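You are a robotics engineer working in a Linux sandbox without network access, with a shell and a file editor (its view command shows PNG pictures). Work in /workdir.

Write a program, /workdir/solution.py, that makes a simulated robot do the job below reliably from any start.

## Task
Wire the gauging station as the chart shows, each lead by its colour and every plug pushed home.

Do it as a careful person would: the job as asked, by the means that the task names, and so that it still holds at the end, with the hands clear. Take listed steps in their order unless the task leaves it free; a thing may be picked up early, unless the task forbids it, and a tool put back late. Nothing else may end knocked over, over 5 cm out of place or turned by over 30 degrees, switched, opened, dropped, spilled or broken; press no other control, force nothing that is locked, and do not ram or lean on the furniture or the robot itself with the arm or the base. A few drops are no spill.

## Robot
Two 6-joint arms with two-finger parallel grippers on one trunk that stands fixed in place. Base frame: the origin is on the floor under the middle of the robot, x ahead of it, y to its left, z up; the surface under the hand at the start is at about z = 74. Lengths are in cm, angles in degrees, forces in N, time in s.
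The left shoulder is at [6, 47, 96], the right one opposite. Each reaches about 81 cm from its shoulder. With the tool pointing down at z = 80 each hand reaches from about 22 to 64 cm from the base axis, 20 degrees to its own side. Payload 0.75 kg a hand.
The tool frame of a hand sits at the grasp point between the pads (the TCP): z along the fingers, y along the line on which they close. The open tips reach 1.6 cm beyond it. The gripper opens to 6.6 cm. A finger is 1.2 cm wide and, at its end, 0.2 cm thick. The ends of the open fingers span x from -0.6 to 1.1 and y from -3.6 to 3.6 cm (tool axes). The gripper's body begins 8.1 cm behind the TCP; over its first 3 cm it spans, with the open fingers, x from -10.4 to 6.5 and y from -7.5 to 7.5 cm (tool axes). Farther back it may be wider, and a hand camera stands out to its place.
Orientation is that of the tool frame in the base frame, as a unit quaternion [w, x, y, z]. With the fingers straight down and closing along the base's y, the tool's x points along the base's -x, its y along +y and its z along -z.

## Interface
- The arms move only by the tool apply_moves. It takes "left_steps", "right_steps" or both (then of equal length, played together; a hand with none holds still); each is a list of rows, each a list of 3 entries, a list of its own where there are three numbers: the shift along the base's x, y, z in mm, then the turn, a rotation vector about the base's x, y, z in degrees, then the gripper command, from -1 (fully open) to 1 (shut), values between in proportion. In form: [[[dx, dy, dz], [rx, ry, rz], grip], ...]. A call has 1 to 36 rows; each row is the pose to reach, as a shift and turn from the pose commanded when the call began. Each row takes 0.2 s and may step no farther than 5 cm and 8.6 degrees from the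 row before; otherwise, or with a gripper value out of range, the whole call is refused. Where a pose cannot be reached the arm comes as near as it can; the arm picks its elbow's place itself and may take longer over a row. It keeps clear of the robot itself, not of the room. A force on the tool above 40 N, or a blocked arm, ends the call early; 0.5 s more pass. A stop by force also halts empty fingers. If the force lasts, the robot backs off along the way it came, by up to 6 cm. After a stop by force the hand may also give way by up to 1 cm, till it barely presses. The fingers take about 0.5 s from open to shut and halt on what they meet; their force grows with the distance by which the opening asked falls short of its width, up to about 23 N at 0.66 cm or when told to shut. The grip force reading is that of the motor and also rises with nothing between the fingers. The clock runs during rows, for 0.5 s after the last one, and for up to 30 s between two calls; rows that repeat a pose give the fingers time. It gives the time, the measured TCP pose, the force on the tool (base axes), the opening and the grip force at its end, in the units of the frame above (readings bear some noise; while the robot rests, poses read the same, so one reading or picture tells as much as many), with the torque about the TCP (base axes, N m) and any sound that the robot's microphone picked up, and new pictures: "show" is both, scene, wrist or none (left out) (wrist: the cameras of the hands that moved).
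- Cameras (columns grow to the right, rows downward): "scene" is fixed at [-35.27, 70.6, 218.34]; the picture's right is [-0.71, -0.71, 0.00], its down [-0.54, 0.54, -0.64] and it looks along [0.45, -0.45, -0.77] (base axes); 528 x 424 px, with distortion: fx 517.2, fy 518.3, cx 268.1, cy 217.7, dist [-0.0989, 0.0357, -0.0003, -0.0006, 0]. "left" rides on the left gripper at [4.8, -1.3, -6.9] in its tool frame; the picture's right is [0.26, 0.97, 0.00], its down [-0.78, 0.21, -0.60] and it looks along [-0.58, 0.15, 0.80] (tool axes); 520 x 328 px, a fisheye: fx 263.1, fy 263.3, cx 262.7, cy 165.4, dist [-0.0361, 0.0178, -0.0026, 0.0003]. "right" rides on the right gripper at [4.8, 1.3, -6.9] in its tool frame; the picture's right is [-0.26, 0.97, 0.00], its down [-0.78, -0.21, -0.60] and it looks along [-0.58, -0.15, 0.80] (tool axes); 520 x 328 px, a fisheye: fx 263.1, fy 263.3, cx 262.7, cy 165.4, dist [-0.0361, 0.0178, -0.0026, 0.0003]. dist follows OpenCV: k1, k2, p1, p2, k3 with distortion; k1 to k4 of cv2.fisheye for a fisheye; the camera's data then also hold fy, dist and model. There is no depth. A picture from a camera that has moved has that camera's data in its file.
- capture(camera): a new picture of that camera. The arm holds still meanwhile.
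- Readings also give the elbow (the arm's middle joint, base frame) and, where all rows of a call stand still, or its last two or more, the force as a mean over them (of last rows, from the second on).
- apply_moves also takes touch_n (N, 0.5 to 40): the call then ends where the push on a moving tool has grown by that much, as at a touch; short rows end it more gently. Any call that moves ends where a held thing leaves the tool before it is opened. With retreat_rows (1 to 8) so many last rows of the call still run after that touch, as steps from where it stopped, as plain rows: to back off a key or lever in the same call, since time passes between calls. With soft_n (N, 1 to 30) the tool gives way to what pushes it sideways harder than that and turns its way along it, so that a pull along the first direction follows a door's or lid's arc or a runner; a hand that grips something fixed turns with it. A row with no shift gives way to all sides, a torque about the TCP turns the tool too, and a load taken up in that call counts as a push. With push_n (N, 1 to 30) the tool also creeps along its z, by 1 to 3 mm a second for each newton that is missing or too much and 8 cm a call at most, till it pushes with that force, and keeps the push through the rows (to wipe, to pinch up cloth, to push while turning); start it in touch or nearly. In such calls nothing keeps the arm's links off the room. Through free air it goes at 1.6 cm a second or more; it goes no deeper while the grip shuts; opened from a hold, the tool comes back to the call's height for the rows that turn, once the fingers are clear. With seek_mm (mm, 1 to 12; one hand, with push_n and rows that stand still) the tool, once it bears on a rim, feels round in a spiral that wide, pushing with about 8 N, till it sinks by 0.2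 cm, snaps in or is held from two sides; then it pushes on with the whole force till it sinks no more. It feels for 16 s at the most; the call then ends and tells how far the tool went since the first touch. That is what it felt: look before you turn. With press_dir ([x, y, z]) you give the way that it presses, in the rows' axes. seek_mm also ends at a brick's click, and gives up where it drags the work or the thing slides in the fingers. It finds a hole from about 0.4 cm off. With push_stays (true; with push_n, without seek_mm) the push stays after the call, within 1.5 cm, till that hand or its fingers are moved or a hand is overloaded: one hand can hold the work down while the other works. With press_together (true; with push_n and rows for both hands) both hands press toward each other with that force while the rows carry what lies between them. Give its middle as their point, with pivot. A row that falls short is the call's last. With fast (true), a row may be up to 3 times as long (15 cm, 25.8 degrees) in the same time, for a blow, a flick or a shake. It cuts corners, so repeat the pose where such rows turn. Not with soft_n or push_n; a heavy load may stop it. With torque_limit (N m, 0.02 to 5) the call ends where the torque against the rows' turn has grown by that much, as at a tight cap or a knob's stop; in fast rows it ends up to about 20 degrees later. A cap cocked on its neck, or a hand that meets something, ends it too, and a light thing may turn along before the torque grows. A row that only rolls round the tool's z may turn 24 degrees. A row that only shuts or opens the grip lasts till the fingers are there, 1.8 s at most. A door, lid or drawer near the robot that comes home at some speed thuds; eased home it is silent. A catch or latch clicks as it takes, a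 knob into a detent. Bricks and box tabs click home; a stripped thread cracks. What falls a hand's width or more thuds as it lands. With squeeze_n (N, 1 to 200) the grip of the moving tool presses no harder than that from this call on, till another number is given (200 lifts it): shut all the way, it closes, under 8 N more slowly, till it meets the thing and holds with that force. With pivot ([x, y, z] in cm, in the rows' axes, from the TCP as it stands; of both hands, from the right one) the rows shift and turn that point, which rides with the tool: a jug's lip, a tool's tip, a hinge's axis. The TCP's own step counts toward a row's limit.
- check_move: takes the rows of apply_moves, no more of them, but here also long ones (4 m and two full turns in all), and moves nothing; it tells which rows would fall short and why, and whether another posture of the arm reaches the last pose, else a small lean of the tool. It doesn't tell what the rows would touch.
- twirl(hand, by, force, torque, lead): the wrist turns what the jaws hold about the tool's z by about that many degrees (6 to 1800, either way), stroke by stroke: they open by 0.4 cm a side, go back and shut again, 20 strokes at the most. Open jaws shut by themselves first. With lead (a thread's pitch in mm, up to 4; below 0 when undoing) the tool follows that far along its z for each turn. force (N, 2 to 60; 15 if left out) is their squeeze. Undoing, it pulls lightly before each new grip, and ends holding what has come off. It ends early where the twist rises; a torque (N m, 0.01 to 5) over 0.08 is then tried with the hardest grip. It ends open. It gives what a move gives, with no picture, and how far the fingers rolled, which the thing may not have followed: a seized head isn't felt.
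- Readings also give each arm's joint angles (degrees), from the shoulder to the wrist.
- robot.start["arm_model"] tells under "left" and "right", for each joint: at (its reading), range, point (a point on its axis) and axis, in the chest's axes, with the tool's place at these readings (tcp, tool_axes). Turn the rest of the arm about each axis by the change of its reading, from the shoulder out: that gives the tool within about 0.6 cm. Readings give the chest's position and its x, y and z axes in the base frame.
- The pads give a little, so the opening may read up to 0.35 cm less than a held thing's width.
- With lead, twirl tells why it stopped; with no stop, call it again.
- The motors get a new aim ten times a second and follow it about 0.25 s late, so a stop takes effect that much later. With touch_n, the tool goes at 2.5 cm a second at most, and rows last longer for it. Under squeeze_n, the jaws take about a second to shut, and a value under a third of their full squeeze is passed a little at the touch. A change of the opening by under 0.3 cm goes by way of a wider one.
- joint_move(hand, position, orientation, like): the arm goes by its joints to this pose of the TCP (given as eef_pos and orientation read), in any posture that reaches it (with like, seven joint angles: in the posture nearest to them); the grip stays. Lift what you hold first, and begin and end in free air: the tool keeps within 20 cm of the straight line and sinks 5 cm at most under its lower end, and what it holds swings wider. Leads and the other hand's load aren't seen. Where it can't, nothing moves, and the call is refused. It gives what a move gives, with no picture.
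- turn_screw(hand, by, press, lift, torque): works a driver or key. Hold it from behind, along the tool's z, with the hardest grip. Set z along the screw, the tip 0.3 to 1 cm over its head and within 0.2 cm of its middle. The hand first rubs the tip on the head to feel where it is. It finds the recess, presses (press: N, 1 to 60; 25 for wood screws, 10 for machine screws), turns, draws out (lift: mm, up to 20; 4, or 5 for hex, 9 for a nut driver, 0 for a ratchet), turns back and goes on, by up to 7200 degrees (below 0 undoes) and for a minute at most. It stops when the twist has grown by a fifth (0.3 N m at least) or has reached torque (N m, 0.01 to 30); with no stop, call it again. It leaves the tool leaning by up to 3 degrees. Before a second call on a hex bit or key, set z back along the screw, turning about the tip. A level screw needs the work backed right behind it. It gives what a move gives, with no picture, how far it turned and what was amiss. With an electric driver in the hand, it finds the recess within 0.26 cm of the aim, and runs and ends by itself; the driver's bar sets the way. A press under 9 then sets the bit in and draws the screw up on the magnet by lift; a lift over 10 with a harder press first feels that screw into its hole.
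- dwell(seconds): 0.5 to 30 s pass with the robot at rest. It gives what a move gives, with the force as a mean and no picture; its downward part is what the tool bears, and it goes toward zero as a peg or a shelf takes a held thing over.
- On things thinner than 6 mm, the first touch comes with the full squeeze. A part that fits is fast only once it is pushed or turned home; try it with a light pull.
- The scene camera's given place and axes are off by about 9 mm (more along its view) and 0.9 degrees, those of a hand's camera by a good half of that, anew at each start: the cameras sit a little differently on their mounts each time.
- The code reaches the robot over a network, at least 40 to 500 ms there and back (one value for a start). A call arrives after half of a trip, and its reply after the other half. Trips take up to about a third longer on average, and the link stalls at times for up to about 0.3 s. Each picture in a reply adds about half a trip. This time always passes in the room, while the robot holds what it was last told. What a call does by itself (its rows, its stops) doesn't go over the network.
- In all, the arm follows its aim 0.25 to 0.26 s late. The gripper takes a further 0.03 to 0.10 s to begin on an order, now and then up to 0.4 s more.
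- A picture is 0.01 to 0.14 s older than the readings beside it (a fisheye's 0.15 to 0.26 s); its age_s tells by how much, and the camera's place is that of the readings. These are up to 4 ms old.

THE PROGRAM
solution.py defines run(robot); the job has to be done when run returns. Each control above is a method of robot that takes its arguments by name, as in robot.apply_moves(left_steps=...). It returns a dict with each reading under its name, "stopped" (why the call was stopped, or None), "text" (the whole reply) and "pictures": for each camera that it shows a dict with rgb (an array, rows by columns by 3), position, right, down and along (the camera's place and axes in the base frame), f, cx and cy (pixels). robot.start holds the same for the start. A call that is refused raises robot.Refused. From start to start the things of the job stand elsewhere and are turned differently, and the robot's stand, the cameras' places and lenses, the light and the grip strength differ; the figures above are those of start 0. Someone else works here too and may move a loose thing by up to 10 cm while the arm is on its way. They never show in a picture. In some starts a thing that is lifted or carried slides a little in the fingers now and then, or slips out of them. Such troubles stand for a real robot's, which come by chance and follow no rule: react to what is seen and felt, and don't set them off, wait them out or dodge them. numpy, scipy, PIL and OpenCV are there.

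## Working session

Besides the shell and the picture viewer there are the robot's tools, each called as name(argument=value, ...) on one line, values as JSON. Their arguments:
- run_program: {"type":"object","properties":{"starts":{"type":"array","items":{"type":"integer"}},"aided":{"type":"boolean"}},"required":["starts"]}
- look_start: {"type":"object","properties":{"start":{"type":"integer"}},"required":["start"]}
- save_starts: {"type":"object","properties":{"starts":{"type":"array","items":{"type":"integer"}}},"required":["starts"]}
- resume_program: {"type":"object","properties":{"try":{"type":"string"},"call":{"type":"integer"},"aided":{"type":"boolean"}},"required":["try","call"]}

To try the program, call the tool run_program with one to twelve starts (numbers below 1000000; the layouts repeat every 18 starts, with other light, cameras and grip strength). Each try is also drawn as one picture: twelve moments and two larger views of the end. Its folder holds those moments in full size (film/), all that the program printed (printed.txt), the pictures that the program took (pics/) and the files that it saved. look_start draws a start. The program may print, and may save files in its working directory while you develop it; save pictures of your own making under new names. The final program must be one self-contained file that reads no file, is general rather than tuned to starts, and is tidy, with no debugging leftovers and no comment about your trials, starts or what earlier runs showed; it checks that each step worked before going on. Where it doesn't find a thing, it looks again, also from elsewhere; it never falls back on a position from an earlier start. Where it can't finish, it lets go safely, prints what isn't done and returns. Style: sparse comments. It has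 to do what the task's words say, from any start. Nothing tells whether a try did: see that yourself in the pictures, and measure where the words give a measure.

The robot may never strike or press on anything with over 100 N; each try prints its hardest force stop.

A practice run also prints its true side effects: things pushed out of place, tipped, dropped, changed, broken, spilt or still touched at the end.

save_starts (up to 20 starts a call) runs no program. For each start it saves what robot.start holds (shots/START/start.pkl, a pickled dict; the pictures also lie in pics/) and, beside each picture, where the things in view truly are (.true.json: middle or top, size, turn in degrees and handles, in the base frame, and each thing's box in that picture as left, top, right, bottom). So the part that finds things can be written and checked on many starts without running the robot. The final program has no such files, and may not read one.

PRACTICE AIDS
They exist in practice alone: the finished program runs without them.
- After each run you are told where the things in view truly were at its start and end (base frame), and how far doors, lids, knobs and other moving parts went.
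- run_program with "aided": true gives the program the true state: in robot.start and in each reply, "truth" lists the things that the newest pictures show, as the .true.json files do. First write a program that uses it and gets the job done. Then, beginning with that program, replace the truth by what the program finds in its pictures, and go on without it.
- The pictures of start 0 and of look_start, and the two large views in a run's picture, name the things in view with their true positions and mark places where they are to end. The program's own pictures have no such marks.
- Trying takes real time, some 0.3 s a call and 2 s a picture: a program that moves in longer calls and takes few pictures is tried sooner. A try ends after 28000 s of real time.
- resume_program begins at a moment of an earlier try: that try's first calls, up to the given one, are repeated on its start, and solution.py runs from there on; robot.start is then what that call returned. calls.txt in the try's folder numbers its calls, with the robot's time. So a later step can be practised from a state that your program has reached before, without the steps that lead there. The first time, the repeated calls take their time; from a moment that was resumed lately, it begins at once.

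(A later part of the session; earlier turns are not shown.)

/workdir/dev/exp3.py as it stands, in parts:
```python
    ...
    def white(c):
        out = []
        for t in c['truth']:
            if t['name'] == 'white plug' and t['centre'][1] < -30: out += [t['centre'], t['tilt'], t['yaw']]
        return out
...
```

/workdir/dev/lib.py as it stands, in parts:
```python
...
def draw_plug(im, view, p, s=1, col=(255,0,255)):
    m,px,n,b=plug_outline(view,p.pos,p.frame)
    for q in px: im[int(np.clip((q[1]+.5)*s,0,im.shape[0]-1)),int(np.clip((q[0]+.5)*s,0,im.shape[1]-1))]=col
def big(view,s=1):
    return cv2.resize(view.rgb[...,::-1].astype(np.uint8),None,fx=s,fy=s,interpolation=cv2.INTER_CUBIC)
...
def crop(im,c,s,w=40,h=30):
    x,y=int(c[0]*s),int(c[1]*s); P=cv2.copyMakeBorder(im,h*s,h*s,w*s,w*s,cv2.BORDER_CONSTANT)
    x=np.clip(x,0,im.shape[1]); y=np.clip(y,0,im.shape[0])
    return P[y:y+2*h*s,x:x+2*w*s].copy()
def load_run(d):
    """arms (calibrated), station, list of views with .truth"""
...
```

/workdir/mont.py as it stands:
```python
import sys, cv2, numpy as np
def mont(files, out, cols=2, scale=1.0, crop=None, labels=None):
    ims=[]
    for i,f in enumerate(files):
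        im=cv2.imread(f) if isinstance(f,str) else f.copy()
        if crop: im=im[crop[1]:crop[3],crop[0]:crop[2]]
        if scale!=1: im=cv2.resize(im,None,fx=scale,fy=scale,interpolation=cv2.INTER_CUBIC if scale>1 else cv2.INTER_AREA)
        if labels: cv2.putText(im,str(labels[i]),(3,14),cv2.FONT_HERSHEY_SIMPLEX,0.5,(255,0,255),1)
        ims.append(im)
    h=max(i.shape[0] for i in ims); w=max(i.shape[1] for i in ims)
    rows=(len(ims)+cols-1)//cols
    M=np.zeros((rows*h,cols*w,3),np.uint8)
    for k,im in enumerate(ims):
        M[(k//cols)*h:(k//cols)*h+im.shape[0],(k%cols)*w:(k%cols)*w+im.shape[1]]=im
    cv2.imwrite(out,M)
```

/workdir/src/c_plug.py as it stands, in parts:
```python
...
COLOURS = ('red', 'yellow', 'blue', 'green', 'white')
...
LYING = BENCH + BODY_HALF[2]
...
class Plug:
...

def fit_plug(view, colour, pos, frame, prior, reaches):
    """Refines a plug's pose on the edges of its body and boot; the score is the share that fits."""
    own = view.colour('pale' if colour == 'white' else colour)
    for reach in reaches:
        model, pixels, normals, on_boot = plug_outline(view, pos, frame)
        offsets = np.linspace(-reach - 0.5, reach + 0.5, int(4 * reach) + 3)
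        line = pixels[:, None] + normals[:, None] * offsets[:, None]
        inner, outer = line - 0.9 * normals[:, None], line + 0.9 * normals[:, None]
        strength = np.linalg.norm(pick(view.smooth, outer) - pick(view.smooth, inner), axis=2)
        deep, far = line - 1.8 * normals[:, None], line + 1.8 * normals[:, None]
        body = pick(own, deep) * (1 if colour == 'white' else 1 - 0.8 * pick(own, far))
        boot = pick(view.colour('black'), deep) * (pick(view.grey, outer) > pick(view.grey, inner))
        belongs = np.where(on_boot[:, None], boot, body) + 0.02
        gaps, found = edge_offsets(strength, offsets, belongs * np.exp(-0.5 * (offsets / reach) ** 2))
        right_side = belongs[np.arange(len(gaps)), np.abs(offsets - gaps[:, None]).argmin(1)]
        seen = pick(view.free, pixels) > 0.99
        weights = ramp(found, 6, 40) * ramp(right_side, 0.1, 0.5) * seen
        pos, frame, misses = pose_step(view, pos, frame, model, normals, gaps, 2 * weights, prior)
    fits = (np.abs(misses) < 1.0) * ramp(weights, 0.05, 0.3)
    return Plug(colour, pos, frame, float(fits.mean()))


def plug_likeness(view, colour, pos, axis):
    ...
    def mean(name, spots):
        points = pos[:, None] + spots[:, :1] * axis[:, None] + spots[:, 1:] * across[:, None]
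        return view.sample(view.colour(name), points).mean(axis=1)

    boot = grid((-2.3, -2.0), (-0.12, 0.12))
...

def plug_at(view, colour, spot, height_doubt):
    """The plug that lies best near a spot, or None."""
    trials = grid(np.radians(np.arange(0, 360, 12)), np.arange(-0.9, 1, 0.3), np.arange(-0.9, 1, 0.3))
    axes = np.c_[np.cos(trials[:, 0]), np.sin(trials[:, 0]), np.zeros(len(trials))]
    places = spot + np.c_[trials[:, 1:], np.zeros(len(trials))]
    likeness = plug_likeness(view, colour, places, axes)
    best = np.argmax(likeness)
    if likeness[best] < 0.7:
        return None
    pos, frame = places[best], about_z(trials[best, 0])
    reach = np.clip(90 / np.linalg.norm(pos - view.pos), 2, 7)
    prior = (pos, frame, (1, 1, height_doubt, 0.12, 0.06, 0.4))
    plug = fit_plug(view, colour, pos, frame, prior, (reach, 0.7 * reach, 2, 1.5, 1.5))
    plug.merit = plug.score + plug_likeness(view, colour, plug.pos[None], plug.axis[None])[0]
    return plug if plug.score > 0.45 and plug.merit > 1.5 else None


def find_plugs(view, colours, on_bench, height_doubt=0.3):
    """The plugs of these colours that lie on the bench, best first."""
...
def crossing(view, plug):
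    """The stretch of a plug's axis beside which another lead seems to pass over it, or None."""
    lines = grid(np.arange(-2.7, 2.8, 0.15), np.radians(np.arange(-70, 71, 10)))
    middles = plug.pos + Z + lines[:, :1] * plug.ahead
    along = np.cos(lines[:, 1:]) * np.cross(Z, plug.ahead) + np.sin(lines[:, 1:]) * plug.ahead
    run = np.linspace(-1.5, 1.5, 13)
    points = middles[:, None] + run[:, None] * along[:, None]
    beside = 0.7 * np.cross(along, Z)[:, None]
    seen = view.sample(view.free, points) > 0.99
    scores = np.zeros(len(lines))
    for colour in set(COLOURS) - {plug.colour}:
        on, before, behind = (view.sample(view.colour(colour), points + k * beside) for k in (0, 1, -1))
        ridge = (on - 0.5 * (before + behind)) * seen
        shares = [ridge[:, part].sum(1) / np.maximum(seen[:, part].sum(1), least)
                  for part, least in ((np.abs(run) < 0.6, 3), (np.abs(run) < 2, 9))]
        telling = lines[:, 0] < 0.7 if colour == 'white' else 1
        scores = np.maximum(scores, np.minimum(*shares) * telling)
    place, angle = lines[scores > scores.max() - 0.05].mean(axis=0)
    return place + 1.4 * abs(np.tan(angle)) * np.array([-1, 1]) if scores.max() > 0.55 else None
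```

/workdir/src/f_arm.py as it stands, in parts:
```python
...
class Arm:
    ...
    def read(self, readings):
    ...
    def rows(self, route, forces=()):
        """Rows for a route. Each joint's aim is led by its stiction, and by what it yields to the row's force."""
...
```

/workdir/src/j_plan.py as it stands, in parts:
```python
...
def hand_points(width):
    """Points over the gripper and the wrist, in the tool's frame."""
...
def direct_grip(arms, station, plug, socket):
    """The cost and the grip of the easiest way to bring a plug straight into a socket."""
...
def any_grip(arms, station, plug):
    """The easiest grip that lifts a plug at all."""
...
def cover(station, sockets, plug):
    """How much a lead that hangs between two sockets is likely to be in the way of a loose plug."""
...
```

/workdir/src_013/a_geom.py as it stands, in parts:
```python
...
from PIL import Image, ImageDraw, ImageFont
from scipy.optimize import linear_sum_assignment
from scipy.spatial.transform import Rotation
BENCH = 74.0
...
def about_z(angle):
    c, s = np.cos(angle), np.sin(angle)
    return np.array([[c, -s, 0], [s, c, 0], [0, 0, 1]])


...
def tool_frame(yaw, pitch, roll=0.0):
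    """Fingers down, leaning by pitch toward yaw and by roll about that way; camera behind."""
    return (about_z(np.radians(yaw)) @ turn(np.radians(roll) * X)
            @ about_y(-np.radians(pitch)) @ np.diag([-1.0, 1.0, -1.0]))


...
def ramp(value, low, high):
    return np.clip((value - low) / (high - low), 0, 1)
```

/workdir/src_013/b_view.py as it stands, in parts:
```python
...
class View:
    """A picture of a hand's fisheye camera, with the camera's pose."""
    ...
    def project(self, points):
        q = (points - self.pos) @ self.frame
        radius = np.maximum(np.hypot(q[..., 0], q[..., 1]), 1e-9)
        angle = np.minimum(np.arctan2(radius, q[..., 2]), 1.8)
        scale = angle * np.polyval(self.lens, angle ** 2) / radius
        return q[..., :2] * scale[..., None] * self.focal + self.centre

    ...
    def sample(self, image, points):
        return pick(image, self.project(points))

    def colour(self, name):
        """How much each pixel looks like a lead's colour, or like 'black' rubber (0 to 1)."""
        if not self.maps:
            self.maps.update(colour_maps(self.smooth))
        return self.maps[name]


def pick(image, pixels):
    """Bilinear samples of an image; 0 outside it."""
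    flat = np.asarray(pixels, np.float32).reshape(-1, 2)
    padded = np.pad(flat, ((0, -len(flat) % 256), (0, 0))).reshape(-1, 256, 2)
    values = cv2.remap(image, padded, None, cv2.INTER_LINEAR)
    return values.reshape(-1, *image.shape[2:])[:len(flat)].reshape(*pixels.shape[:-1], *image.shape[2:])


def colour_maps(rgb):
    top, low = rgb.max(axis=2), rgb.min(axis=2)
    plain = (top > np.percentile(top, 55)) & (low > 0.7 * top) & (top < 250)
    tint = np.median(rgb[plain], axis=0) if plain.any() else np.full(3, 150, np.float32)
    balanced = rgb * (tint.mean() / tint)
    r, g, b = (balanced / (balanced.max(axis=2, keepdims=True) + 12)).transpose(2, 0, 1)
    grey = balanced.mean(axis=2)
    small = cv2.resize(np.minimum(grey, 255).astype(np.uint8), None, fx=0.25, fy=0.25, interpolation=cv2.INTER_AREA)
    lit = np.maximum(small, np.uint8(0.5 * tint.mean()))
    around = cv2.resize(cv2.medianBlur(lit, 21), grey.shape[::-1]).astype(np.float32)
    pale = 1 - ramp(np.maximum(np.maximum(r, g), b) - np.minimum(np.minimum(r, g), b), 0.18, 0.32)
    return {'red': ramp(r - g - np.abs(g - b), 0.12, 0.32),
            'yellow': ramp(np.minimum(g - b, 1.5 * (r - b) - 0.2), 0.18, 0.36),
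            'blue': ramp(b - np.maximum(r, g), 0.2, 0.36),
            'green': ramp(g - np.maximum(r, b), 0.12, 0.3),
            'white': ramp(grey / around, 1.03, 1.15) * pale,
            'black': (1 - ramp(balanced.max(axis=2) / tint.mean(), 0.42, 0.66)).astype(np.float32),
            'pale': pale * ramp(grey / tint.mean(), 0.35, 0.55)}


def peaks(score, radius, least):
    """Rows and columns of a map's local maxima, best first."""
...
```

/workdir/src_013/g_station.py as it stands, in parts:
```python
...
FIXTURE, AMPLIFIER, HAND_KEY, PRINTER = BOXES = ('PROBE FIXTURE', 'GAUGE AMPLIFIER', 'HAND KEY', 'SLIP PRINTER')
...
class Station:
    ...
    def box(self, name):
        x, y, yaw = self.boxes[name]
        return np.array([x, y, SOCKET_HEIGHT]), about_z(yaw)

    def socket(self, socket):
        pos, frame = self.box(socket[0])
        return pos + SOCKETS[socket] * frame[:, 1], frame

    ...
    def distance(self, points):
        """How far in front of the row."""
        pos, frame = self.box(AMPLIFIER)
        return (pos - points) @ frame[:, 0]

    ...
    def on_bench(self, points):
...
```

```bash
cd /workdir && cat > dev/d3.py <<'EOF'
from lib import *
R=pickle.load(open('runs/020_start5/R.pkl','rb')); rows={}
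for h,y,yaw,pitch,roll,t in R:
    m=re.search(r'short: row ([\d, ]+) \(row \d+: (.*?);',t); f=tool_frame(yaw,pitch,roll)
    if not m: s='ok'
    else:
        bad=[int(k) for k in m.group(1).split(',')]; k=27
        while k in bad: k-=1
        x=37-k  # last good x
        P=np.array([x,y,75.4])+hand_points(2.7)@f.T; r=np.hypot(P[:,0],P[:,1])
        s='%d/%.0f/%.0f'%(x,P[:,0].min(),r.min())+('' if 'body' in m.group(2) else '?') if k else 'none'
    rows.setdefault((h[0],pitch,abs(roll)>0 ,y),[]).append('%d:%s'%(yaw,s))
for k in sorted(rows): print(k,' '.join(rows[k]))
EOF
python3 dev/d3.py
```

```text
('l', 12, False, -10.0) 0:26/17/18? 60:none -60:26/17/19 90:none -90:25/17/18? 120:none -120:24/17/18?
('l', 12, False, 0.0) 0:26/17/17 60:26/17/17 -60:26/17/17 90:25/17/17 -90:25/17/17 120:none -120:24/17/17
('l', 12, False, 10.0) 0:26/17/18 60:26/17/19 -60:26/17/20 90:25/17/18 -90:25/17/19 120:32/25/26? -120:24/17/18
('l', 12, False, 20.0) 0:26/17/24 60:26/17/23 -60:26/17/25 90:25/17/23 -90:25/17/25 120:25/18/24? -120:24/17/22
('l', 12, False, 30.0) 0:26/17/31 60:26/17/30 -60:26/17/32 90:25/17/30 -90:25/17/31 120:24/17/30 -120:24/17/29
('l', 12, False, 42.0) 0:26/17/40 60:26/17/40 -60:26/17/42 90:25/17/39 -90:25/17/40 120:24/17/39 -120:24/17/39
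('l', 28, False, -10.0) 0:28/13/15? 0:28/13/15? 60:none -60:27/17/17 90:none -90:25/17/18 120:none -120:23/17/18?
('l', 28, False, 0.0) 0:28/13/13 0:28/13/13 60:27/17/17? -60:27/17/17 90:none -90:25/17/17 120:none -120:23/17/17
('l', 28, False, 10.0) 0:28/13/15 0:28/13/15 60:27/17/17 -60:28/18/22? 90:25/17/18 -90:25/17/20 120:32/26/26? -120:23/17/19
('l', 28, False, 20.0) 0:28/13/22 0:28/13/22 60:27/17/20 -60:27/17/26 90:25/17/21 -90:25/17/27 120:26/20/25? -120:23/17/24
('l', 28, False, 30.0) 0:28/13/30 0:28/13/30 60:27/17/26 -60:27/17/33 90:25/17/27 -90:25/17/33 120:23/17/28 -120:23/17/32
('l', 28, False, 42.0) 0:31/16/42? 0:31/16/42? 60:27/17/35 -60:27/17/44 90:25/17/36 -90:25/17/43 120:23/17/38 -120:23/17/42
('l', 28, np.True_, -10.0) 60:none -60:24/16/17 90:none -90:23/18/18? 120:none -120:22/18/20?
('l', 28, np.True_, 0.0) 60:none -60:24/16/16 90:none -90:23/18/18 120:none -120:22/18/19
('l', 28, np.True_, 10.0) 60:24/16/17 -60:24/16/21 90:23/18/18 -90:23/18/21 120:22/18/20 -120:22/18/22
('l', 28, np.True_, 20.0) 60:24/16/21 -60:24/16/27 90:23/18/22 -90:23/18/28 120:22/18/24 -120:22/18/25
('l', 28, np.True_, 30.0) 60:24/16/25 -60:24/16/35 90:23/18/29 -90:23/18/35 120:22/18/30 -120:22/18/32
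('l', 28, np.True_, 42.0) 60:24/16/34 -60:24/16/45 90:23/18/38 -90:23/18/44 120:22/18/40 -120:22/18/42
('r', 28, False, -42.0) 0:30/15/41? 0:30/15/41? -60:27/17/35 60:27/17/44 -90:25/17/36 90:25/17/43 -120:23/17/38 120:23/17/42
('r', 28, False, -30.0) 0:27/12/30 0:27/12/30 -60:27/17/26 60:27/17/33 -90:25/17/27 90:25/17/33 -120:23/17/28 120:23/17/32
('r', 28, False, -20.0) 0:27/12/21 0:27/12/21 -60:27/17/20 60:27/17/26 -90:25/17/21 90:25/17/27 -120:25/19/24? 120:23/17/24
('r', 28, False, -10.0) 0:27/12/15 0:27/12/15 -60:27/17/17 60:27/17/21 -90:25/17/18 90:25/17/20 -120:32/26/26? 120:23/17/19
('r', 28, False, -0.0) 0:27/12/12 0:27/12/12 -60:27/17/17? 60:27/17/17 -90:none 90:25/17/17 -120:none 120:23/17/17
('r', 28, False, 10.0) 0:27/12/15? 0:27/12/15? -60:none 60:27/17/17 -90:none 90:25/17/18 -120:none 120:23/17/18?
```

```bash
cd /workdir && cat > dev/d4.py <<'EOF'
from lib import *
for s in range(18):
    T={}
    for c in ['scene','left','right']:
        for t in json.load(open(f'/workdir/shots/{s}/pics/000_{c}.true.json'))['things']:
            if t['name'].endswith(' plug'): T[tuple(t['centre'])]=t['name'].split()[0]
    f=sorted(glob.glob(f'runs/0*_start{s}/cal.pkl'))
    if not f: print(s,'-',' '.join(c[0]+':'+','.join('(%d %d)'%p[:2] for p in T if T[p]==c) for c in COLOURS)); continue
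    st=Station(pickle.load(open(f[-1],'rb'))[0]); o=st.box(AMPLIFIER)[0]
    P={c:sorted([np.array(p) for p in T if T[p]==c],key=lambda p:-p[1]) for c in COLOURS}
    nf=sorted(COLOURS,key=lambda c:min([st.distance(p) for p in P[c]] or [99]))
    print(s,o[:2].round(),' '.join(c[0]+':'+','.join('(%.0f %.0f)'%(st.distance(p),p[1]-o[1]) for p in P[c]) for c in nf))
EOF
python3 dev/d4.py
```

```text
0 [51. -6.] g:(3 13),(17 -17) y:(18 25),(3 -16) r:(16 35),(13 -9) w:(17 9),(13 -32) b:(20 30),(22 -3)
1 [51. -7.] r:(3 23),(5 -22) w:(4 8),(13 -32) y:(10 37),(7 -8) b:(20 17),(11 -15) g:(15 7),(16 -26)
2 [51. -7.] y:(2 30),(4 -14) w:(4 9),(11 -31) r:(12 23),(8 -21) g:(16 -3),(14 -36) b:(21 32),(19 -1)
3 [ 56. -12.] y:(3 39),(5 -6) w:(11 8),(4 -33) r:(10 37),(12 -8) g:(16 8),(21 -25) b:(21 24),(23 -9)
4 - r:(39 20),(47 -24) y:(44 25),(49 -18) b:(51 15),(36 -12) g:(39 6),(43 -26) w:(51 0),(49 -41)
5 [46. -7.] w:(10 11),(3 -29) y:(5 32),(4 -13) r:(14 22),(5 -23) g:(16 14),(13 -19) b:(21 23),(24 -10)
6 [51. -7.] y:(12 37),(5 -8) g:(15 -1),(6 -32) w:(7 21),(13 -19) r:(13 20),(23 -23) b:(18 20),(15 -13)
7 [ 51. -17.] y:(6 27),(6 -18) w:(8 18),(10 -23) r:(18 37),(13 -8) g:(15 16),(13 -17) b:(16 30),(21 -2)
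8 - r:(40 20),(41 -24) y:(52 20),(53 -24) b:(37 12),(35 -19) g:(44 -6),(54 -38) w:(55 12),(49 -28)
9 [ 56. -18.] w:(4 4),(13 -36) y:(6 40),(8 -5) r:(14 27),(13 -18) g:(23 17),(19 -16) b:(21 23),(23 -9)
10 [51. -7.] w:(2 2),(5 -39) y:(6 38),(5 -7) r:(16 26),(6 -18) b:(10 32),(13 -1) g:(18 13),(16 -20)
11 [ 52. -12.] w:(4 12),(14 -27) r:(14 24),(5 -20) g:(17 0),(6 -31) y:(16 31),(15 -14) b:(20 21),(23 -12)
12 [52. -7.] r:(3 24),(3 -21) y:(15 38),(6 -6) w:(14 17),(12 -24) g:(17 2),(19 -31) b:(23 22),(22 -11)
13 [56. -7.] y:(5 34),(3 -11) g:(13 4),(4 -28) w:(10 15),(11 -26) r:(12 38),(14 -7) b:(23 19),(23 -14)
14 - r:(43 16),(38 -26) y:(38 26),(42 -18) b:(23 20),(22 -12) g:(30 3),(28 -29) w:(41 3),(44 -36)
15 [51. -7.] w:(3 15),(10 -25) y:(16 23),(4 -20) r:(9 28),(14 -17) b:(14 34),(11 1) g:(17 6),(15 -27)
16 [51. -7.] r:(3 21),(3 -24) y:(5 38),(4 -7) w:(17 24),(8 -16) g:(17 7),(16 -26) b:(19 32),(20 -1)
17 [47. -8.] w:(4 8),(9 -32) y:(6 30),(5 -14) r:(14 38),(8 -6) g:(18 17),(15 -16) b:(23 25),(21 -8)
```

```bash
cd /workdir && cat > dev/d5.py <<'EOF'
from lib import *
arms,st,V=load_run('runs/019_start0')
for a in arms.values(): a.offsets=np.zeros(6)
for sock,tgt,hd in(((AMPLIFIER,'2'),(AMPLIFIER,'3'),-90),((AMPLIFIER,'KEY'),(AMPLIFIER,'PRINT'),90),((FIXTURE,'A'),(FIXTURE,'B'),90)):
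    print(sock,hd,'along -13..6')
    for d in (2.2,3,4,5,6,7,8):
        row=''
        for al in range(-13,7):
            st.seated={sock:None}; pos,f=st.socket(sock)
            p=Plug('red',pos-d*f[:,0]-al*np.sign(hd)*f[:,1]+(LYING-pos[2])*Z,about_z(np.radians(hd)))
            c,g=direct_grip(arms,st,p,tgt)
            if g: row+=' D%d'%(abs(g.roll)//7)
            else:
                g=any_grip(arms,st,p); row+=' %s%d'%('abcde'[g.askew//20],abs(g.roll)//7) if g else ' XX'
        print('%.1f'%d,row)
EOF
python3 dev/d5.py
```

```text
('GAUGE AMPLIFIER', '2') -90 along -13..6
2.2  b4 b4 b4 b4 b4 b4 b4 b4 b4 b4 a4 c4 XX XX b4 b4 b4 b4 D4 D4
3.0  b4 b4 b4 b4 b4 b4 b4 b4 b4 b4 b4 c4 XX XX c2 b4 b4 b4 D4 D3
4.0  D4 D4 D4 D4 D4 D4 D4 D4 D4 D4 a4 c2 XX XX c2 D4 D4 D4 D4 D3
5.0  D3 D4 D4 D4 D4 D4 D4 D4 D4 D4 a4 b2 XX XX c2 D4 D3 D3 D3 D3
6.0  D3 D3 D3 D3 D3 D3 D3 D3 D3 D4 D4 D4 D3 D3 D3 D3 D3 D3 D2 D2
7.0  D2 D2 D2 D2 D2 D2 D2 D3 D3 D3 D3 D3 D2 D2 D2 D2 D2 D2 D2 D2
8.0  D1 D2 D2 D2 D2 D2 D2 D2 D3 D2 D2 D2 D1 D1 D1 D1 D1 D1 D1 D1
('GAUGE AMPLIFIER', 'KEY') 90 along -13..6
2.2  b4 b4 b4 a4 a4 a4 b4 b4 b4 b4 b4 c4 XX XX c4 b4 b4 b4 b4 b4
3.0  b4 b4 b4 b4 b4 b4 b4 b4 b4 b4 b4 c2 XX XX c4 b4 b4 b4 b4 D3
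4.0  D4 D4 D4 D4 D4 D4 D4 D4 D4 D4 b4 c2 XX XX c2 b4 b4 b4 D3 D3
5.0  D3 D3 D3 D3 D3 D3 D3 D3 D3 D3 b2 b2 c0 c2 c2 D3 D3 D3 D3 D3
6.0  D3 D3 D3 D3 D3 D3 D3 D3 D3 D3 b2 b2 b4 D3 D3 D3 D2 D2 D2 D2
7.0  D2 D2 D2 D2 D2 D2 D2 D2 D2 D2 D2 D2 D2 D2 D2 D2 D2 D2 D2 D2
8.0  D1 D1 D1 D1 D1 D1 D1 D1 D1 D1 D1 D1 D1 D1 D1 D1 D1 D1 D1 D1
('PROBE FIXTURE', 'A') 90 along -13..6
2.2  D3 D3 D3 D3 D3 a0 a0 a0 a2 a2 b2 XX XX XX XX b4 b4 b4 b4 b4
3.0  D2 D2 D2 D2 D2 D3 D3 D3 D3 D3 a2 b2 XX XX c2 D3 D3 D3 D3 D3
4.0  D1 D1 D1 D1 D2 D2 D2 D2 D2 D3 a2 b0 c0 c2 c0 D2 D2 D2 D2 D2
5.0  D0 D0 D1 D1 D1 D1 D2 D2 D2 D3 a0 b0 c2 c2 c0 D1 D2 D2 D2 D2
6.0  D0 D0 D1 D1 D1 D1 D1 D1 D1 D3 a0 a2 D3 D3 D2 D1 D1 D1 D1 D1
7.0  D0 D0 D1 D1 D1 D1 D1 D1 D1 D2 D2 D2 D1 D2 D1 D1 D1 D1 D1 D1
8.0  D0 D0 D1 D1 D1 D1 D1 D1 D1 D2 D2 D1 D1 D1 D1 D1 D1 D1 D1 D1
```

```bash
cd /workdir && python3 - <<'EOF'
p='src/c_plug.py'; s=open(p).read()
s=s.replace('''def fit_plug(view, colour, pos, frame, prior, reaches):
    """Refines a plug's pose on the edges of its body and boot; the score is the share that fits."""''','''def fit_plug(view, colour, pos, frame, prior, reaches, least_seen=1.0):
    """Refines a plug's pose on the edges of its body and boot; the score is the share that fits."""''')
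s=s.replace("return Plug(colour, pos, frame, float(fits.mean()))","return Plug(colour, pos, frame, float(fits.mean() / max(seen.mean(), least_seen)))")
s=s.replace('''def plug_at(view, colour, spot, height_doubt):''','''def uncovered(view, colour):
    """The view without what the other leads cover."""
    others = np.max([view.colour(other) for other in COLOURS if other != colour], axis=0).astype(np.float32)
    view = copy.copy(view)
    view.free = view.free * (cv2.dilate(others, np.ones((5, 5), np.uint8)) < 0.8)
    return view


def plug_at(view, colour, spot, height_doubt):''')
s=s.replace('''    plug = fit_plug(view, colour, pos, frame, prior, (reach, 0.7 * reach, 2, 1.5, 1.5))
''','''    reaches = (reach, 0.7 * reach, 2, 1.5, 1.5)
    plug = fit_plug(view, colour, pos, frame, prior, reaches)
    if plug.score < 0.7 and reach > 5:
        again = fit_plug(uncovered(view, colour), colour, pos, frame, prior, (reach, reach, *reaches), 0.6)
        plug = max(plug, again, key=lambda fit: fit.score)
''')
s+='''

def lead_spots(view, colour, on_bench):
    """Places where a lead lies free on the bench, each as the pose of a plug in line with it."""
    step = 0.15
    xs, ys = np.arange(12, 70, step), view.pos[1] + np.arange(-35, 35, step)
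    plane = np.stack(np.broadcast_arrays(xs[:, None], ys, BENCH + 0.25), -1)
    pixels = view.project(plane)
    allowed = (np.linalg.norm(plane - view.pos, axis=2) < 2.2 * (view.pos[2] - BENCH)) & on_bench(plane)
    maps = {name: pick(view.colour(name) * view.free, pixels).astype(np.float32) for name in COLOURS}
    own, others = maps.pop(colour), np.max(list(maps.values()), axis=0)
    offsets = np.stack(np.meshgrid(*[np.arange(-16, 17) * step] * 2, indexing='ij'), -1)
    angles, scores = np.radians(np.arange(0, 180, 12)), []
    for angle in angles:
        along, across = np.abs(offsets @ about_z(angle)[:2, :2]).transpose(2, 0, 1)
        middle, flanks = ((along < 2) & part for part in (across < 0.16, np.abs(across - 0.9) < 0.3))
        middle, flanks = (np.float32(part / part.sum()) for part in (middle, flanks))
        scores.append(cv2.filter2D(own, -1, middle - 2 * flanks) - cv2.filter2D(others, -1, middle + 2 * flanks))
    return [Plug(colour, np.append(plane[row, col, :2], LYING), about_z(angles[np.argmax([s[row, col] for s in scores])]))
            for row, col in peaks(np.max(scores, axis=0) * allowed, 4, 0.55)]
'''
open(p,'w').write(s)
EOF
cat > dev/d6.py <<'EOF'
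from lib import *
ims=[];lab=[]
for d in sys.argv[1:]:
    arms,st,V=load_run(d); col=None
    for l in open(d+'/events.txt'):
        if 'STEP' in l: col=l.split()[2]
        if ' hover' in l and ('NOT' in l or float(l.split()[-2])<0.72):
            v=next(v for v in V if v.call==int(l.split()[0]))
            P=[p for p in find_plugs(v,[col],st.on_bench) if np.linalg.norm(p.pos-v.tool[0])<8]
            im=big(v,2)
            for p in P: draw_plug(im,v,p,2)
            ims.append(crop(im,v.project(v.tool[0]+4.5*v.tool[1][:,2]),2,70,55)[::-1,::-1].copy()); lab.append(d[14:]+':'+str(v.call)+' '+l.split()[-2]+' '+' '.join('%.2f/%.1f'%(p.score,p.merit) for p in P))
mont(ims[:24],'v/a.png',6,0.9,labels=lab)
EOF
python3 dev/d6.py runs/019_start{0,5,10,13,3} runs/013_start{0,10,13,15}
```

```text
(no output)
```

View /workdir/v/a.png

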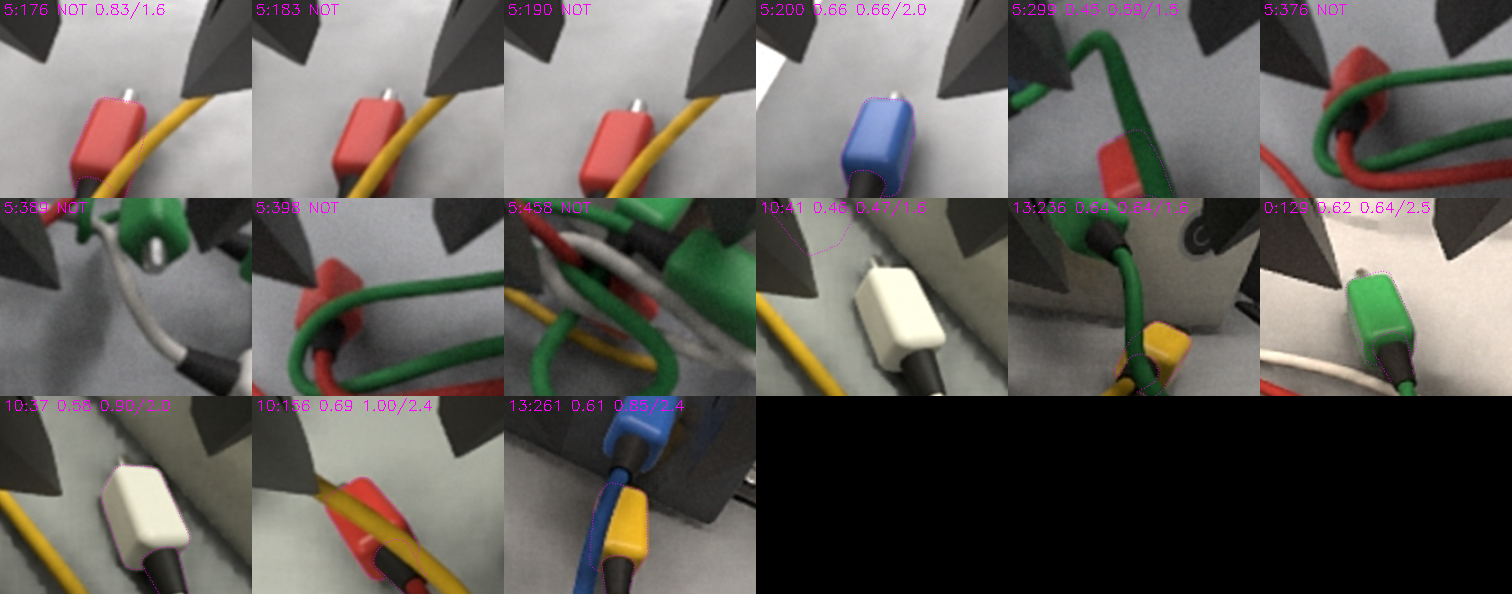

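```bash
cd /workdir && cat > dev/d7.py <<'EOF'
"""detector statistics on logged overview and hover pictures"""
from lib import *
import os
from multiprocessing import Pool
def one(d):
    arms,st,V=load_run(d); R=[]; col=None; kinds={}; n=0
    for l in open(d+'/events.txt'):
        if 'STEP' in l: col=l.split()[2]
        if ' hover' in l: kinds[int(l.split()[0])]=('hover',[col])
        if ' overview' in l:
            n+=1
            if n%3==1:
                for k in (0,1): kinds[int(l.split()[0])-k]=('over',COLOURS)
    for v in V:
        if v.call not in kinds or not v.truth: continue
        kind,cols=kinds[v.call]
        T=[(t['name'].split()[0],np.array(t['centre'])) for t in v.truth if t['name'].endswith(' plug')]
        P=find_plugs(v,cols,st.on_bench); used=set()
        for p in P:
            m=[k for k,(c,q) in enumerate(T) if c==p.colour and np.linalg.norm(v.project(q)-v.project(p.pos))<(8 if kind=='over' else 22)]
            if m and T[m[0]][1][2]>76.5: continue
            used|=set(m); R.append((kind,'T' if m else 'F',p.colour,p.merit,p.score,d[5:8]+':'+d[14:]+':'+str(v.call)))
        for k,(c,q) in enumerate(T):
            if c in cols and k not in used and q[2]<75.5 and v.sample(v.free,q[None])[0]>.99 and np.linalg.norm(q-v.pos)<(2.6*(v.pos[2]-LYING) if kind=='over' else 17): R.append((kind,'M',c,0,0,d[5:8]+':'+d[14:]+':'+str(v.call)))
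    return R
if __name__=='__main__':
    R=sum(Pool(2).map(one,sys.argv[1:]),[])
    for kind in('over','hover'):
        for w in (0,1):
            S=[r for r in R if r[0]==kind and (r[2]=='white')==w]; T=np.array([r[3] for r in S if r[1]=='T']); F=sorted([r for r in S if r[1]=='F'],key=lambda r:-r[3]); M=[r[5] for r in S if r[1]=='M']
            print(kind,'white' if w else 'other','T',len(T),np.percentile(T,[2,10,50]),'miss',len(M),M[:8] if kind=='hover' else '','F',len(F),['%.1f %s'%(r[3],r[5]) for r in F[:4]])
EOF
export RUNS="runs/019_start0 runs/019_start5 runs/019_start10 runs/019_start13 runs/019_start3 runs/013_start0 runs/013_start10 runs/013_start15 runs/013_start17 runs/013_start5"; export OMP_NUM_THREADS=1; time python3 dev/d7.py $RUNS
python3 - <<'EOF'
p='src/c_plug.py'; s=open(p).read()
s=s.replace('''        return view.sample(view.colour(name), points).mean(axis=1)
''','''        seen = view.sample(view.free, points)
        return (view.sample(view.colour(name), points) * seen).mean(axis=1) / np.maximum(seen.mean(axis=1), 0.6)
''')
s=s.replace('''    if plug.score < 0.7 and reach > 5:
        again = fit_plug(uncovered(view, colour), colour, pos, frame, prior, (reach, reach, *reaches), 0.6)
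        plug = max(plug, again, key=lambda fit: fit.score)
''','''    if plug.score < 0.7 and reach > 5:
        view = uncovered(view, colour)
        again = fit_plug(view, colour, pos, frame, prior, (reach, reach, *reaches), 0.6)
        plug = max(plug, again, key=lambda fit: fit.score)
''')
open(p,'w').write(s)
EOF
python3 dev/d7.py $RUNS
```

```text
over other T 395 [1.62 2.06 2.62] miss 60  F 4 ['2.5 013:0:379', '1.7 013:5:110', '1.6 013:10:17', '1.5 013:10:66']
over white T 61 [1.57 1.66 2.1 ] miss 22  F 44 ['2.0 013:0:380', '2.0 013:10:276', '2.0 019:10:191', '2.0 019:0:201']
hover other T 113 [1.68 2.18 2.72] miss 4 ['019:5:183', '019:5:190', '019:5:376', '019:5:398'] F 0 []
hover white T 21 [2.09 2.33 2.72] miss 1 ['019:10:41'] F 3 ['1.6 019:10:41', '1.6 013:15:20', '1.5 019:10:66']
over other T 391 [1.62 2.07 2.62] miss 64  F 4 ['2.5 013:0:379', '1.7 013:5:110', '1.6 013:10:17', '1.5 013:10:66']
over white T 61 [1.57 1.67 2.1 ] miss 22  F 47 ['2.0 013:0:380', '2.0 013:10:276', '2.0 019:10:191', '2.0 019:0:201']
hover other T 115 [1.7  2.12 2.72] miss 2 ['019:5:376', '019:5:398'] F 0 []
hover white T 21 [2.09 2.33 2.72] miss 1 ['019:10:41'] F 0 []
real	0m55.924s
user	1m25.375s
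sys	0m4.480s
```

```bash
cd /workdir && cat > dev/d8.py <<'EOF'
"""white plugs: montage of weak true ones and strong false ones; caches the views"""
from lib import *
import os
if not os.path.exists('dev/white.pkl'):
    D=[]
    for d in sys.argv[1:]:
        arms,st,V=load_run(d); calls=set(); n=0; col=None
        for l in open(d+'/events.txt'):
            if 'STEP' in l: col=l.split()[2]
            if ' hover' in l and col=='white': calls.add(int(l.split()[0]))
            if ' overview' in l:
                n+=1
                if n%3==1: calls|={int(l.split()[0]),int(l.split()[0])-1}
        for v in V:
            if v.call in calls and v.truth:
                D.append((d[5:8]+':'+d[14:]+':'+str(v.call),dict(rgb=v.rgb.astype(np.uint8),position=v.pos,right=v.frame[:,0],down=v.frame[:,1],along=v.frame[:,2],f=v.focal[0],fy=v.focal[1],cx=v.centre[0],cy=v.centre[1],dist=v.lens[3::-1]),v.free>0,st.boxes,[np.array(t['centre']) for t in v.truth if t['name']=='white plug']))
    pickle.dump(D,open('dev/white.pkl','wb'))
D=pickle.load(open('dev/white.pkl','rb'))
def one(e):
    name,pic,free,boxes,T=e; v=View(pic); v.free=free.astype(np.float32); st=Station(boxes); R=[]; used=set(); far=v.pos[2]>86
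    def tile(p):
        s=3 if far else 1; im=np.concatenate([crop(big(v,s),v.project(p),s,66//s,48//s),crop(cv2.resize(np.dstack([v.colour('white'),v.colour('white'),v.colour('black')]).astype(np.float32)*255,None,fx=s,fy=s).astype(np.uint8),v.project(p),s,66//s,48//s)]); return im
    for p in find_plugs(v,['white'],st.on_bench):
        m=[k for k,q in enumerate(T) if np.linalg.norm(v.project(q)-v.project(p.pos))<(8 if far else 22)]
        if m and T[m[0]][2]>76.5: continue
        used|=set(m); R.append(('T' if m else 'F',p.merit,p.score,name,tile(p.pos)))
    for k,q in enumerate(T):
        if k not in used and q[2]<75.5 and v.sample(v.free,q[None])[0]>.99 and np.linalg.norm(q-v.pos)<(2.6*(v.pos[2]-LYING) if far else 17): R.append(('M',0,0,name,tile(q)))
    return R
from multiprocessing import Pool
R=sum(Pool(2).map(one,D),[])
T=sorted([r for r in R if r[0]=='T'],key=lambda r:r[1]); F=sorted([r for r in R if r[0]=='F'],key=lambda r:-r[1]); M=[r for r in R if r[0]=='M']
print('T',len(T),np.percentile([r[1] for r in T],[2,10,25,50]),'>1.9:',sum(r[1]>1.9 for r in T),'M',len(M),'F',len(F),np.round([r[1] for r in F[:12]],2))
S=M[::max(1,len(M)//11)][:11]+T[:22:2]+F[:11]
mont([r[4] for r in S],'v/a.png',11,1.05,labels=['%s%.1f %.1f %s'%(r[0],r[1],r[2],r[3][4:]) for r in S])
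EOF
export RUNS="runs/019_start0 runs/019_start5 runs/019_start10 runs/019_start13 runs/019_start3 runs/013_start0 runs/013_start10 runs/013_start15 runs/013_start17 runs/013_start5 runs/013_start13 runs/012_start1"; export OMP_NUM_THREADS=1; python3 dev/d8.py $RUNS
```

```text
Traceback (most recent call last):
  File "/workdir/dev/d8.py", line 8, in <module>
    for l in open(d+'/events.txt'):
             ~~~~^^^^^^^^^^^^^^^^^
FileNotFoundError: [Errno 2] No such file or directory: 'runs/012_start1/events.txt'
```

View /workdir/v/a.png

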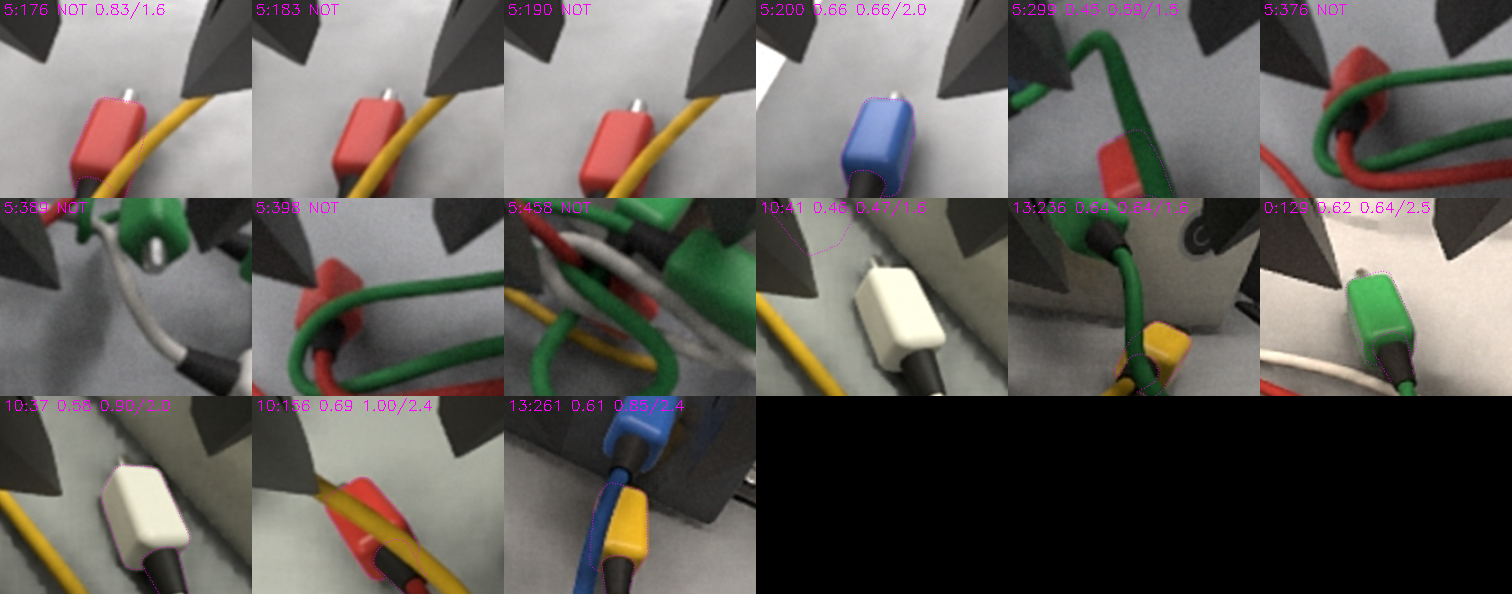

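```bash
cd /workdir && export RUNS="runs/019_start0 runs/019_start5 runs/019_start10 runs/019_start13 runs/019_start3 runs/013_start0 runs/013_start10 runs/013_start15 runs/013_start17 runs/013_start5 runs/013_start13"; export OMP_NUM_THREADS=1; python3 dev/d8.py $RUNS
```

```text
T 89 [1.58 1.75 1.97 2.19] >1.9: 70 M 24 F 53 [2.05 1.96 1.96 1.96 1.95 1.93 1.93 1.86 1.85 1.83 1.83 1.82]
```

View /workdir/v/a.png

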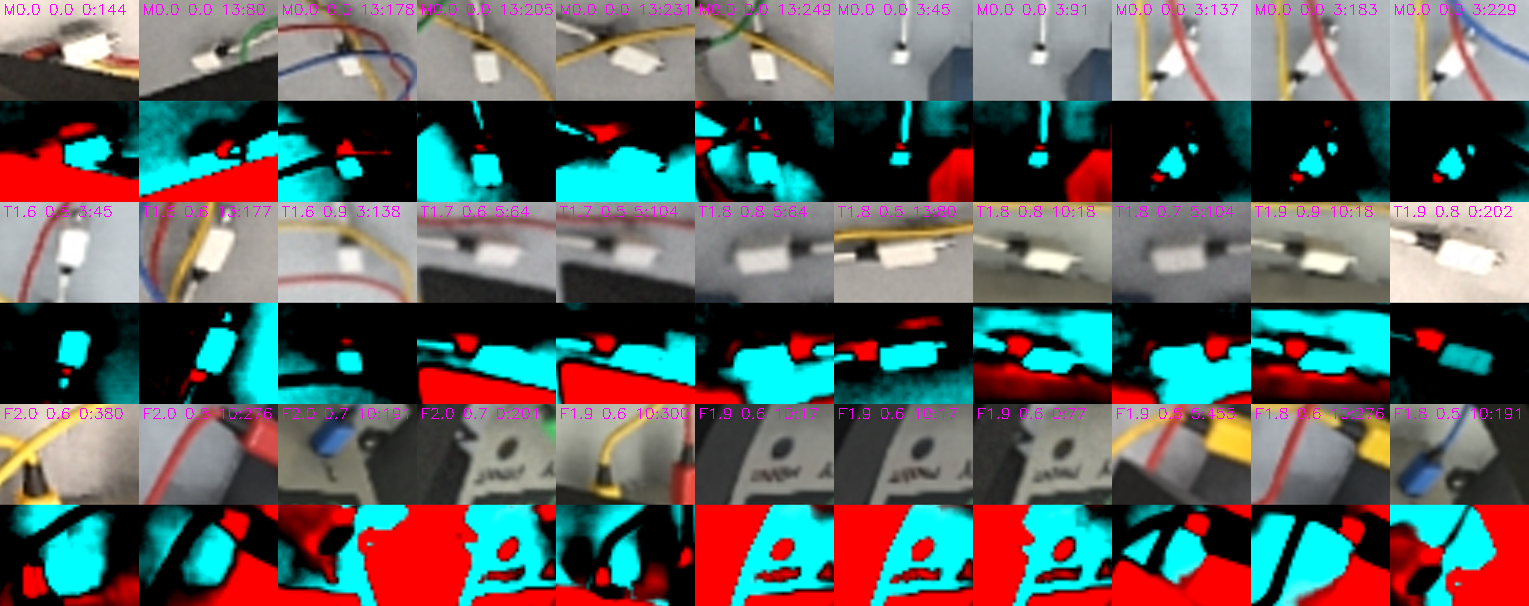

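```bash
cd /workdir && export OMP_NUM_THREADS=1; python3 - <<'EOF'
p='src/b_view.py'; s=open(p).read()
a=s.index("    small = cv2.resize"); b=s.index("    return {'red'")
s=s[:a]+'''    pale = 1 - ramp(np.maximum(np.maximum(r, g), b) - np.minimum(np.minimum(r, g), b), 0.18, 0.32)
    level, weight = (cv2.resize(np.float32(image), None, fx=0.2, fy=0.2, interpolation=cv2.INTER_AREA)
                     for image in (grey, pale * (grey > P[0] * tint.mean())))
    filler = cv2.GaussianBlur(level * weight + 1e-3 * tint.mean(), (0, 0), 3) / cv2.GaussianBlur(weight + 1e-3, (0, 0), 3)
    around = cv2.resize(percentile_filter(np.where(weight > 0.8, level, filler), P[1], 17), grey.shape[::-1])
'''+s[b:]
s=s.replace("ramp(grey / around, 1.03, 1.15)","ramp(grey / around, P[2], P[3])").replace("tint.mean(), 0.42, 0.66)","tint.mean(), P[4], P[5])")
s=s.replace("def colour_maps","import os; P = eval(os.environ['P'])\ndef colour_maps")
open(p,'w').write(s)
p='src/a_geom.py'; s=open(p).read()
s=s.replace("from scipy.optimize","from scipy.ndimage import percentile_filter\nfrom scipy.optimize")
open(p,'w').write(s)
EOF
for P in "0.5,50,1.03,1.15,0.42,0.66" "0.5,65,1.03,1.15,0.42,0.66" "0.5,65,1.01,1.11,0.42,0.66" "0.65,60,1.03,1.15,0.42,0.66" "0.5,65,1.03,1.15,0.5,0.78" "0.65,60,1.03,1.13,0.5,0.78" "0.5,72,1.01,1.11,0.5,0.78"; do export P; echo -n "$P  "; python3 dev/d8.py; done
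```

```text
0.5,50,1.03,1.15,0.42,0.66  T 90 [1.57 1.82 2.   2.22] >1.9: 75 M 23 F 9 [2.09 1.69 1.67 1.62 1.58 1.58 1.52 1.52 1.51]
0.5,65,1.03,1.15,0.42,0.66  T 90 [1.6  1.81 2.01 2.19] >1.9: 76 M 23 F 4 [1.65 1.6  1.54 1.51]
0.5,65,1.01,1.11,0.42,0.66  T 92 [1.58 1.83 2.03 2.21] >1.9: 80 M 21 F 7 [1.76 1.69 1.66 1.65 1.54 1.53 1.52]
0.65,60,1.03,1.15,0.42,0.66  T 91 [1.57 1.81 2.02 2.19] >1.9: 78 M 22 F 3 [1.64 1.59 1.56]
0.5,65,1.03,1.15,0.5,0.78  T 91 [1.57 1.82 2.   2.18] >1.9: 76 M 22 F 4 [1.57 1.56 1.52 1.52]
0.65,60,1.03,1.13,0.5,0.78  T 91 [1.61 1.8  2.02 2.2 ] >1.9: 79 M 22 F 5 [1.66 1.64 1.59 1.56 1.53]
0.5,72,1.01,1.11,0.5,0.78  T 91 [1.62 1.86 2.03 2.2 ] >1.9: 79 M 22 F 3 [1.57 1.56 1.53]
```

```bash
cd /workdir && export OMP_NUM_THREADS=1; export P="0.6,68,1.01,1.11,0.47,0.74"; python3 dev/d8.py;  export RUNS="runs/019_start0 runs/019_start5 runs/019_start10 runs/019_start13 runs/019_start3 runs/013_start0 runs/013_start10 runs/013_start15 runs/013_start17 runs/013_start5"; python3 dev/d7.py $RUNS
```

```text
T 93 [1.53 1.76 2.01 2.21] >1.9: 79 M 20 F 4 [1.62 1.62 1.58 1.55]
over other T 394 [1.69 2.11 2.63] miss 61  F 3 ['2.5 013:0:379', '1.6 019:5:291', '1.5 013:10:66']
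over white T 64 [1.53 1.7  2.13] miss 19  F 4 ['1.6 019:5:380', '1.6 013:0:380', '1.6 019:5:380', '1.6 013:10:299']
hover other T 115 [1.72 2.06 2.66] miss 2 ['019:5:183', '019:5:398'] F 1 ['1.6 019:5:389']
hover white T 22 [2.06 2.18 2.6 ] miss 0 [] F 0 []
```

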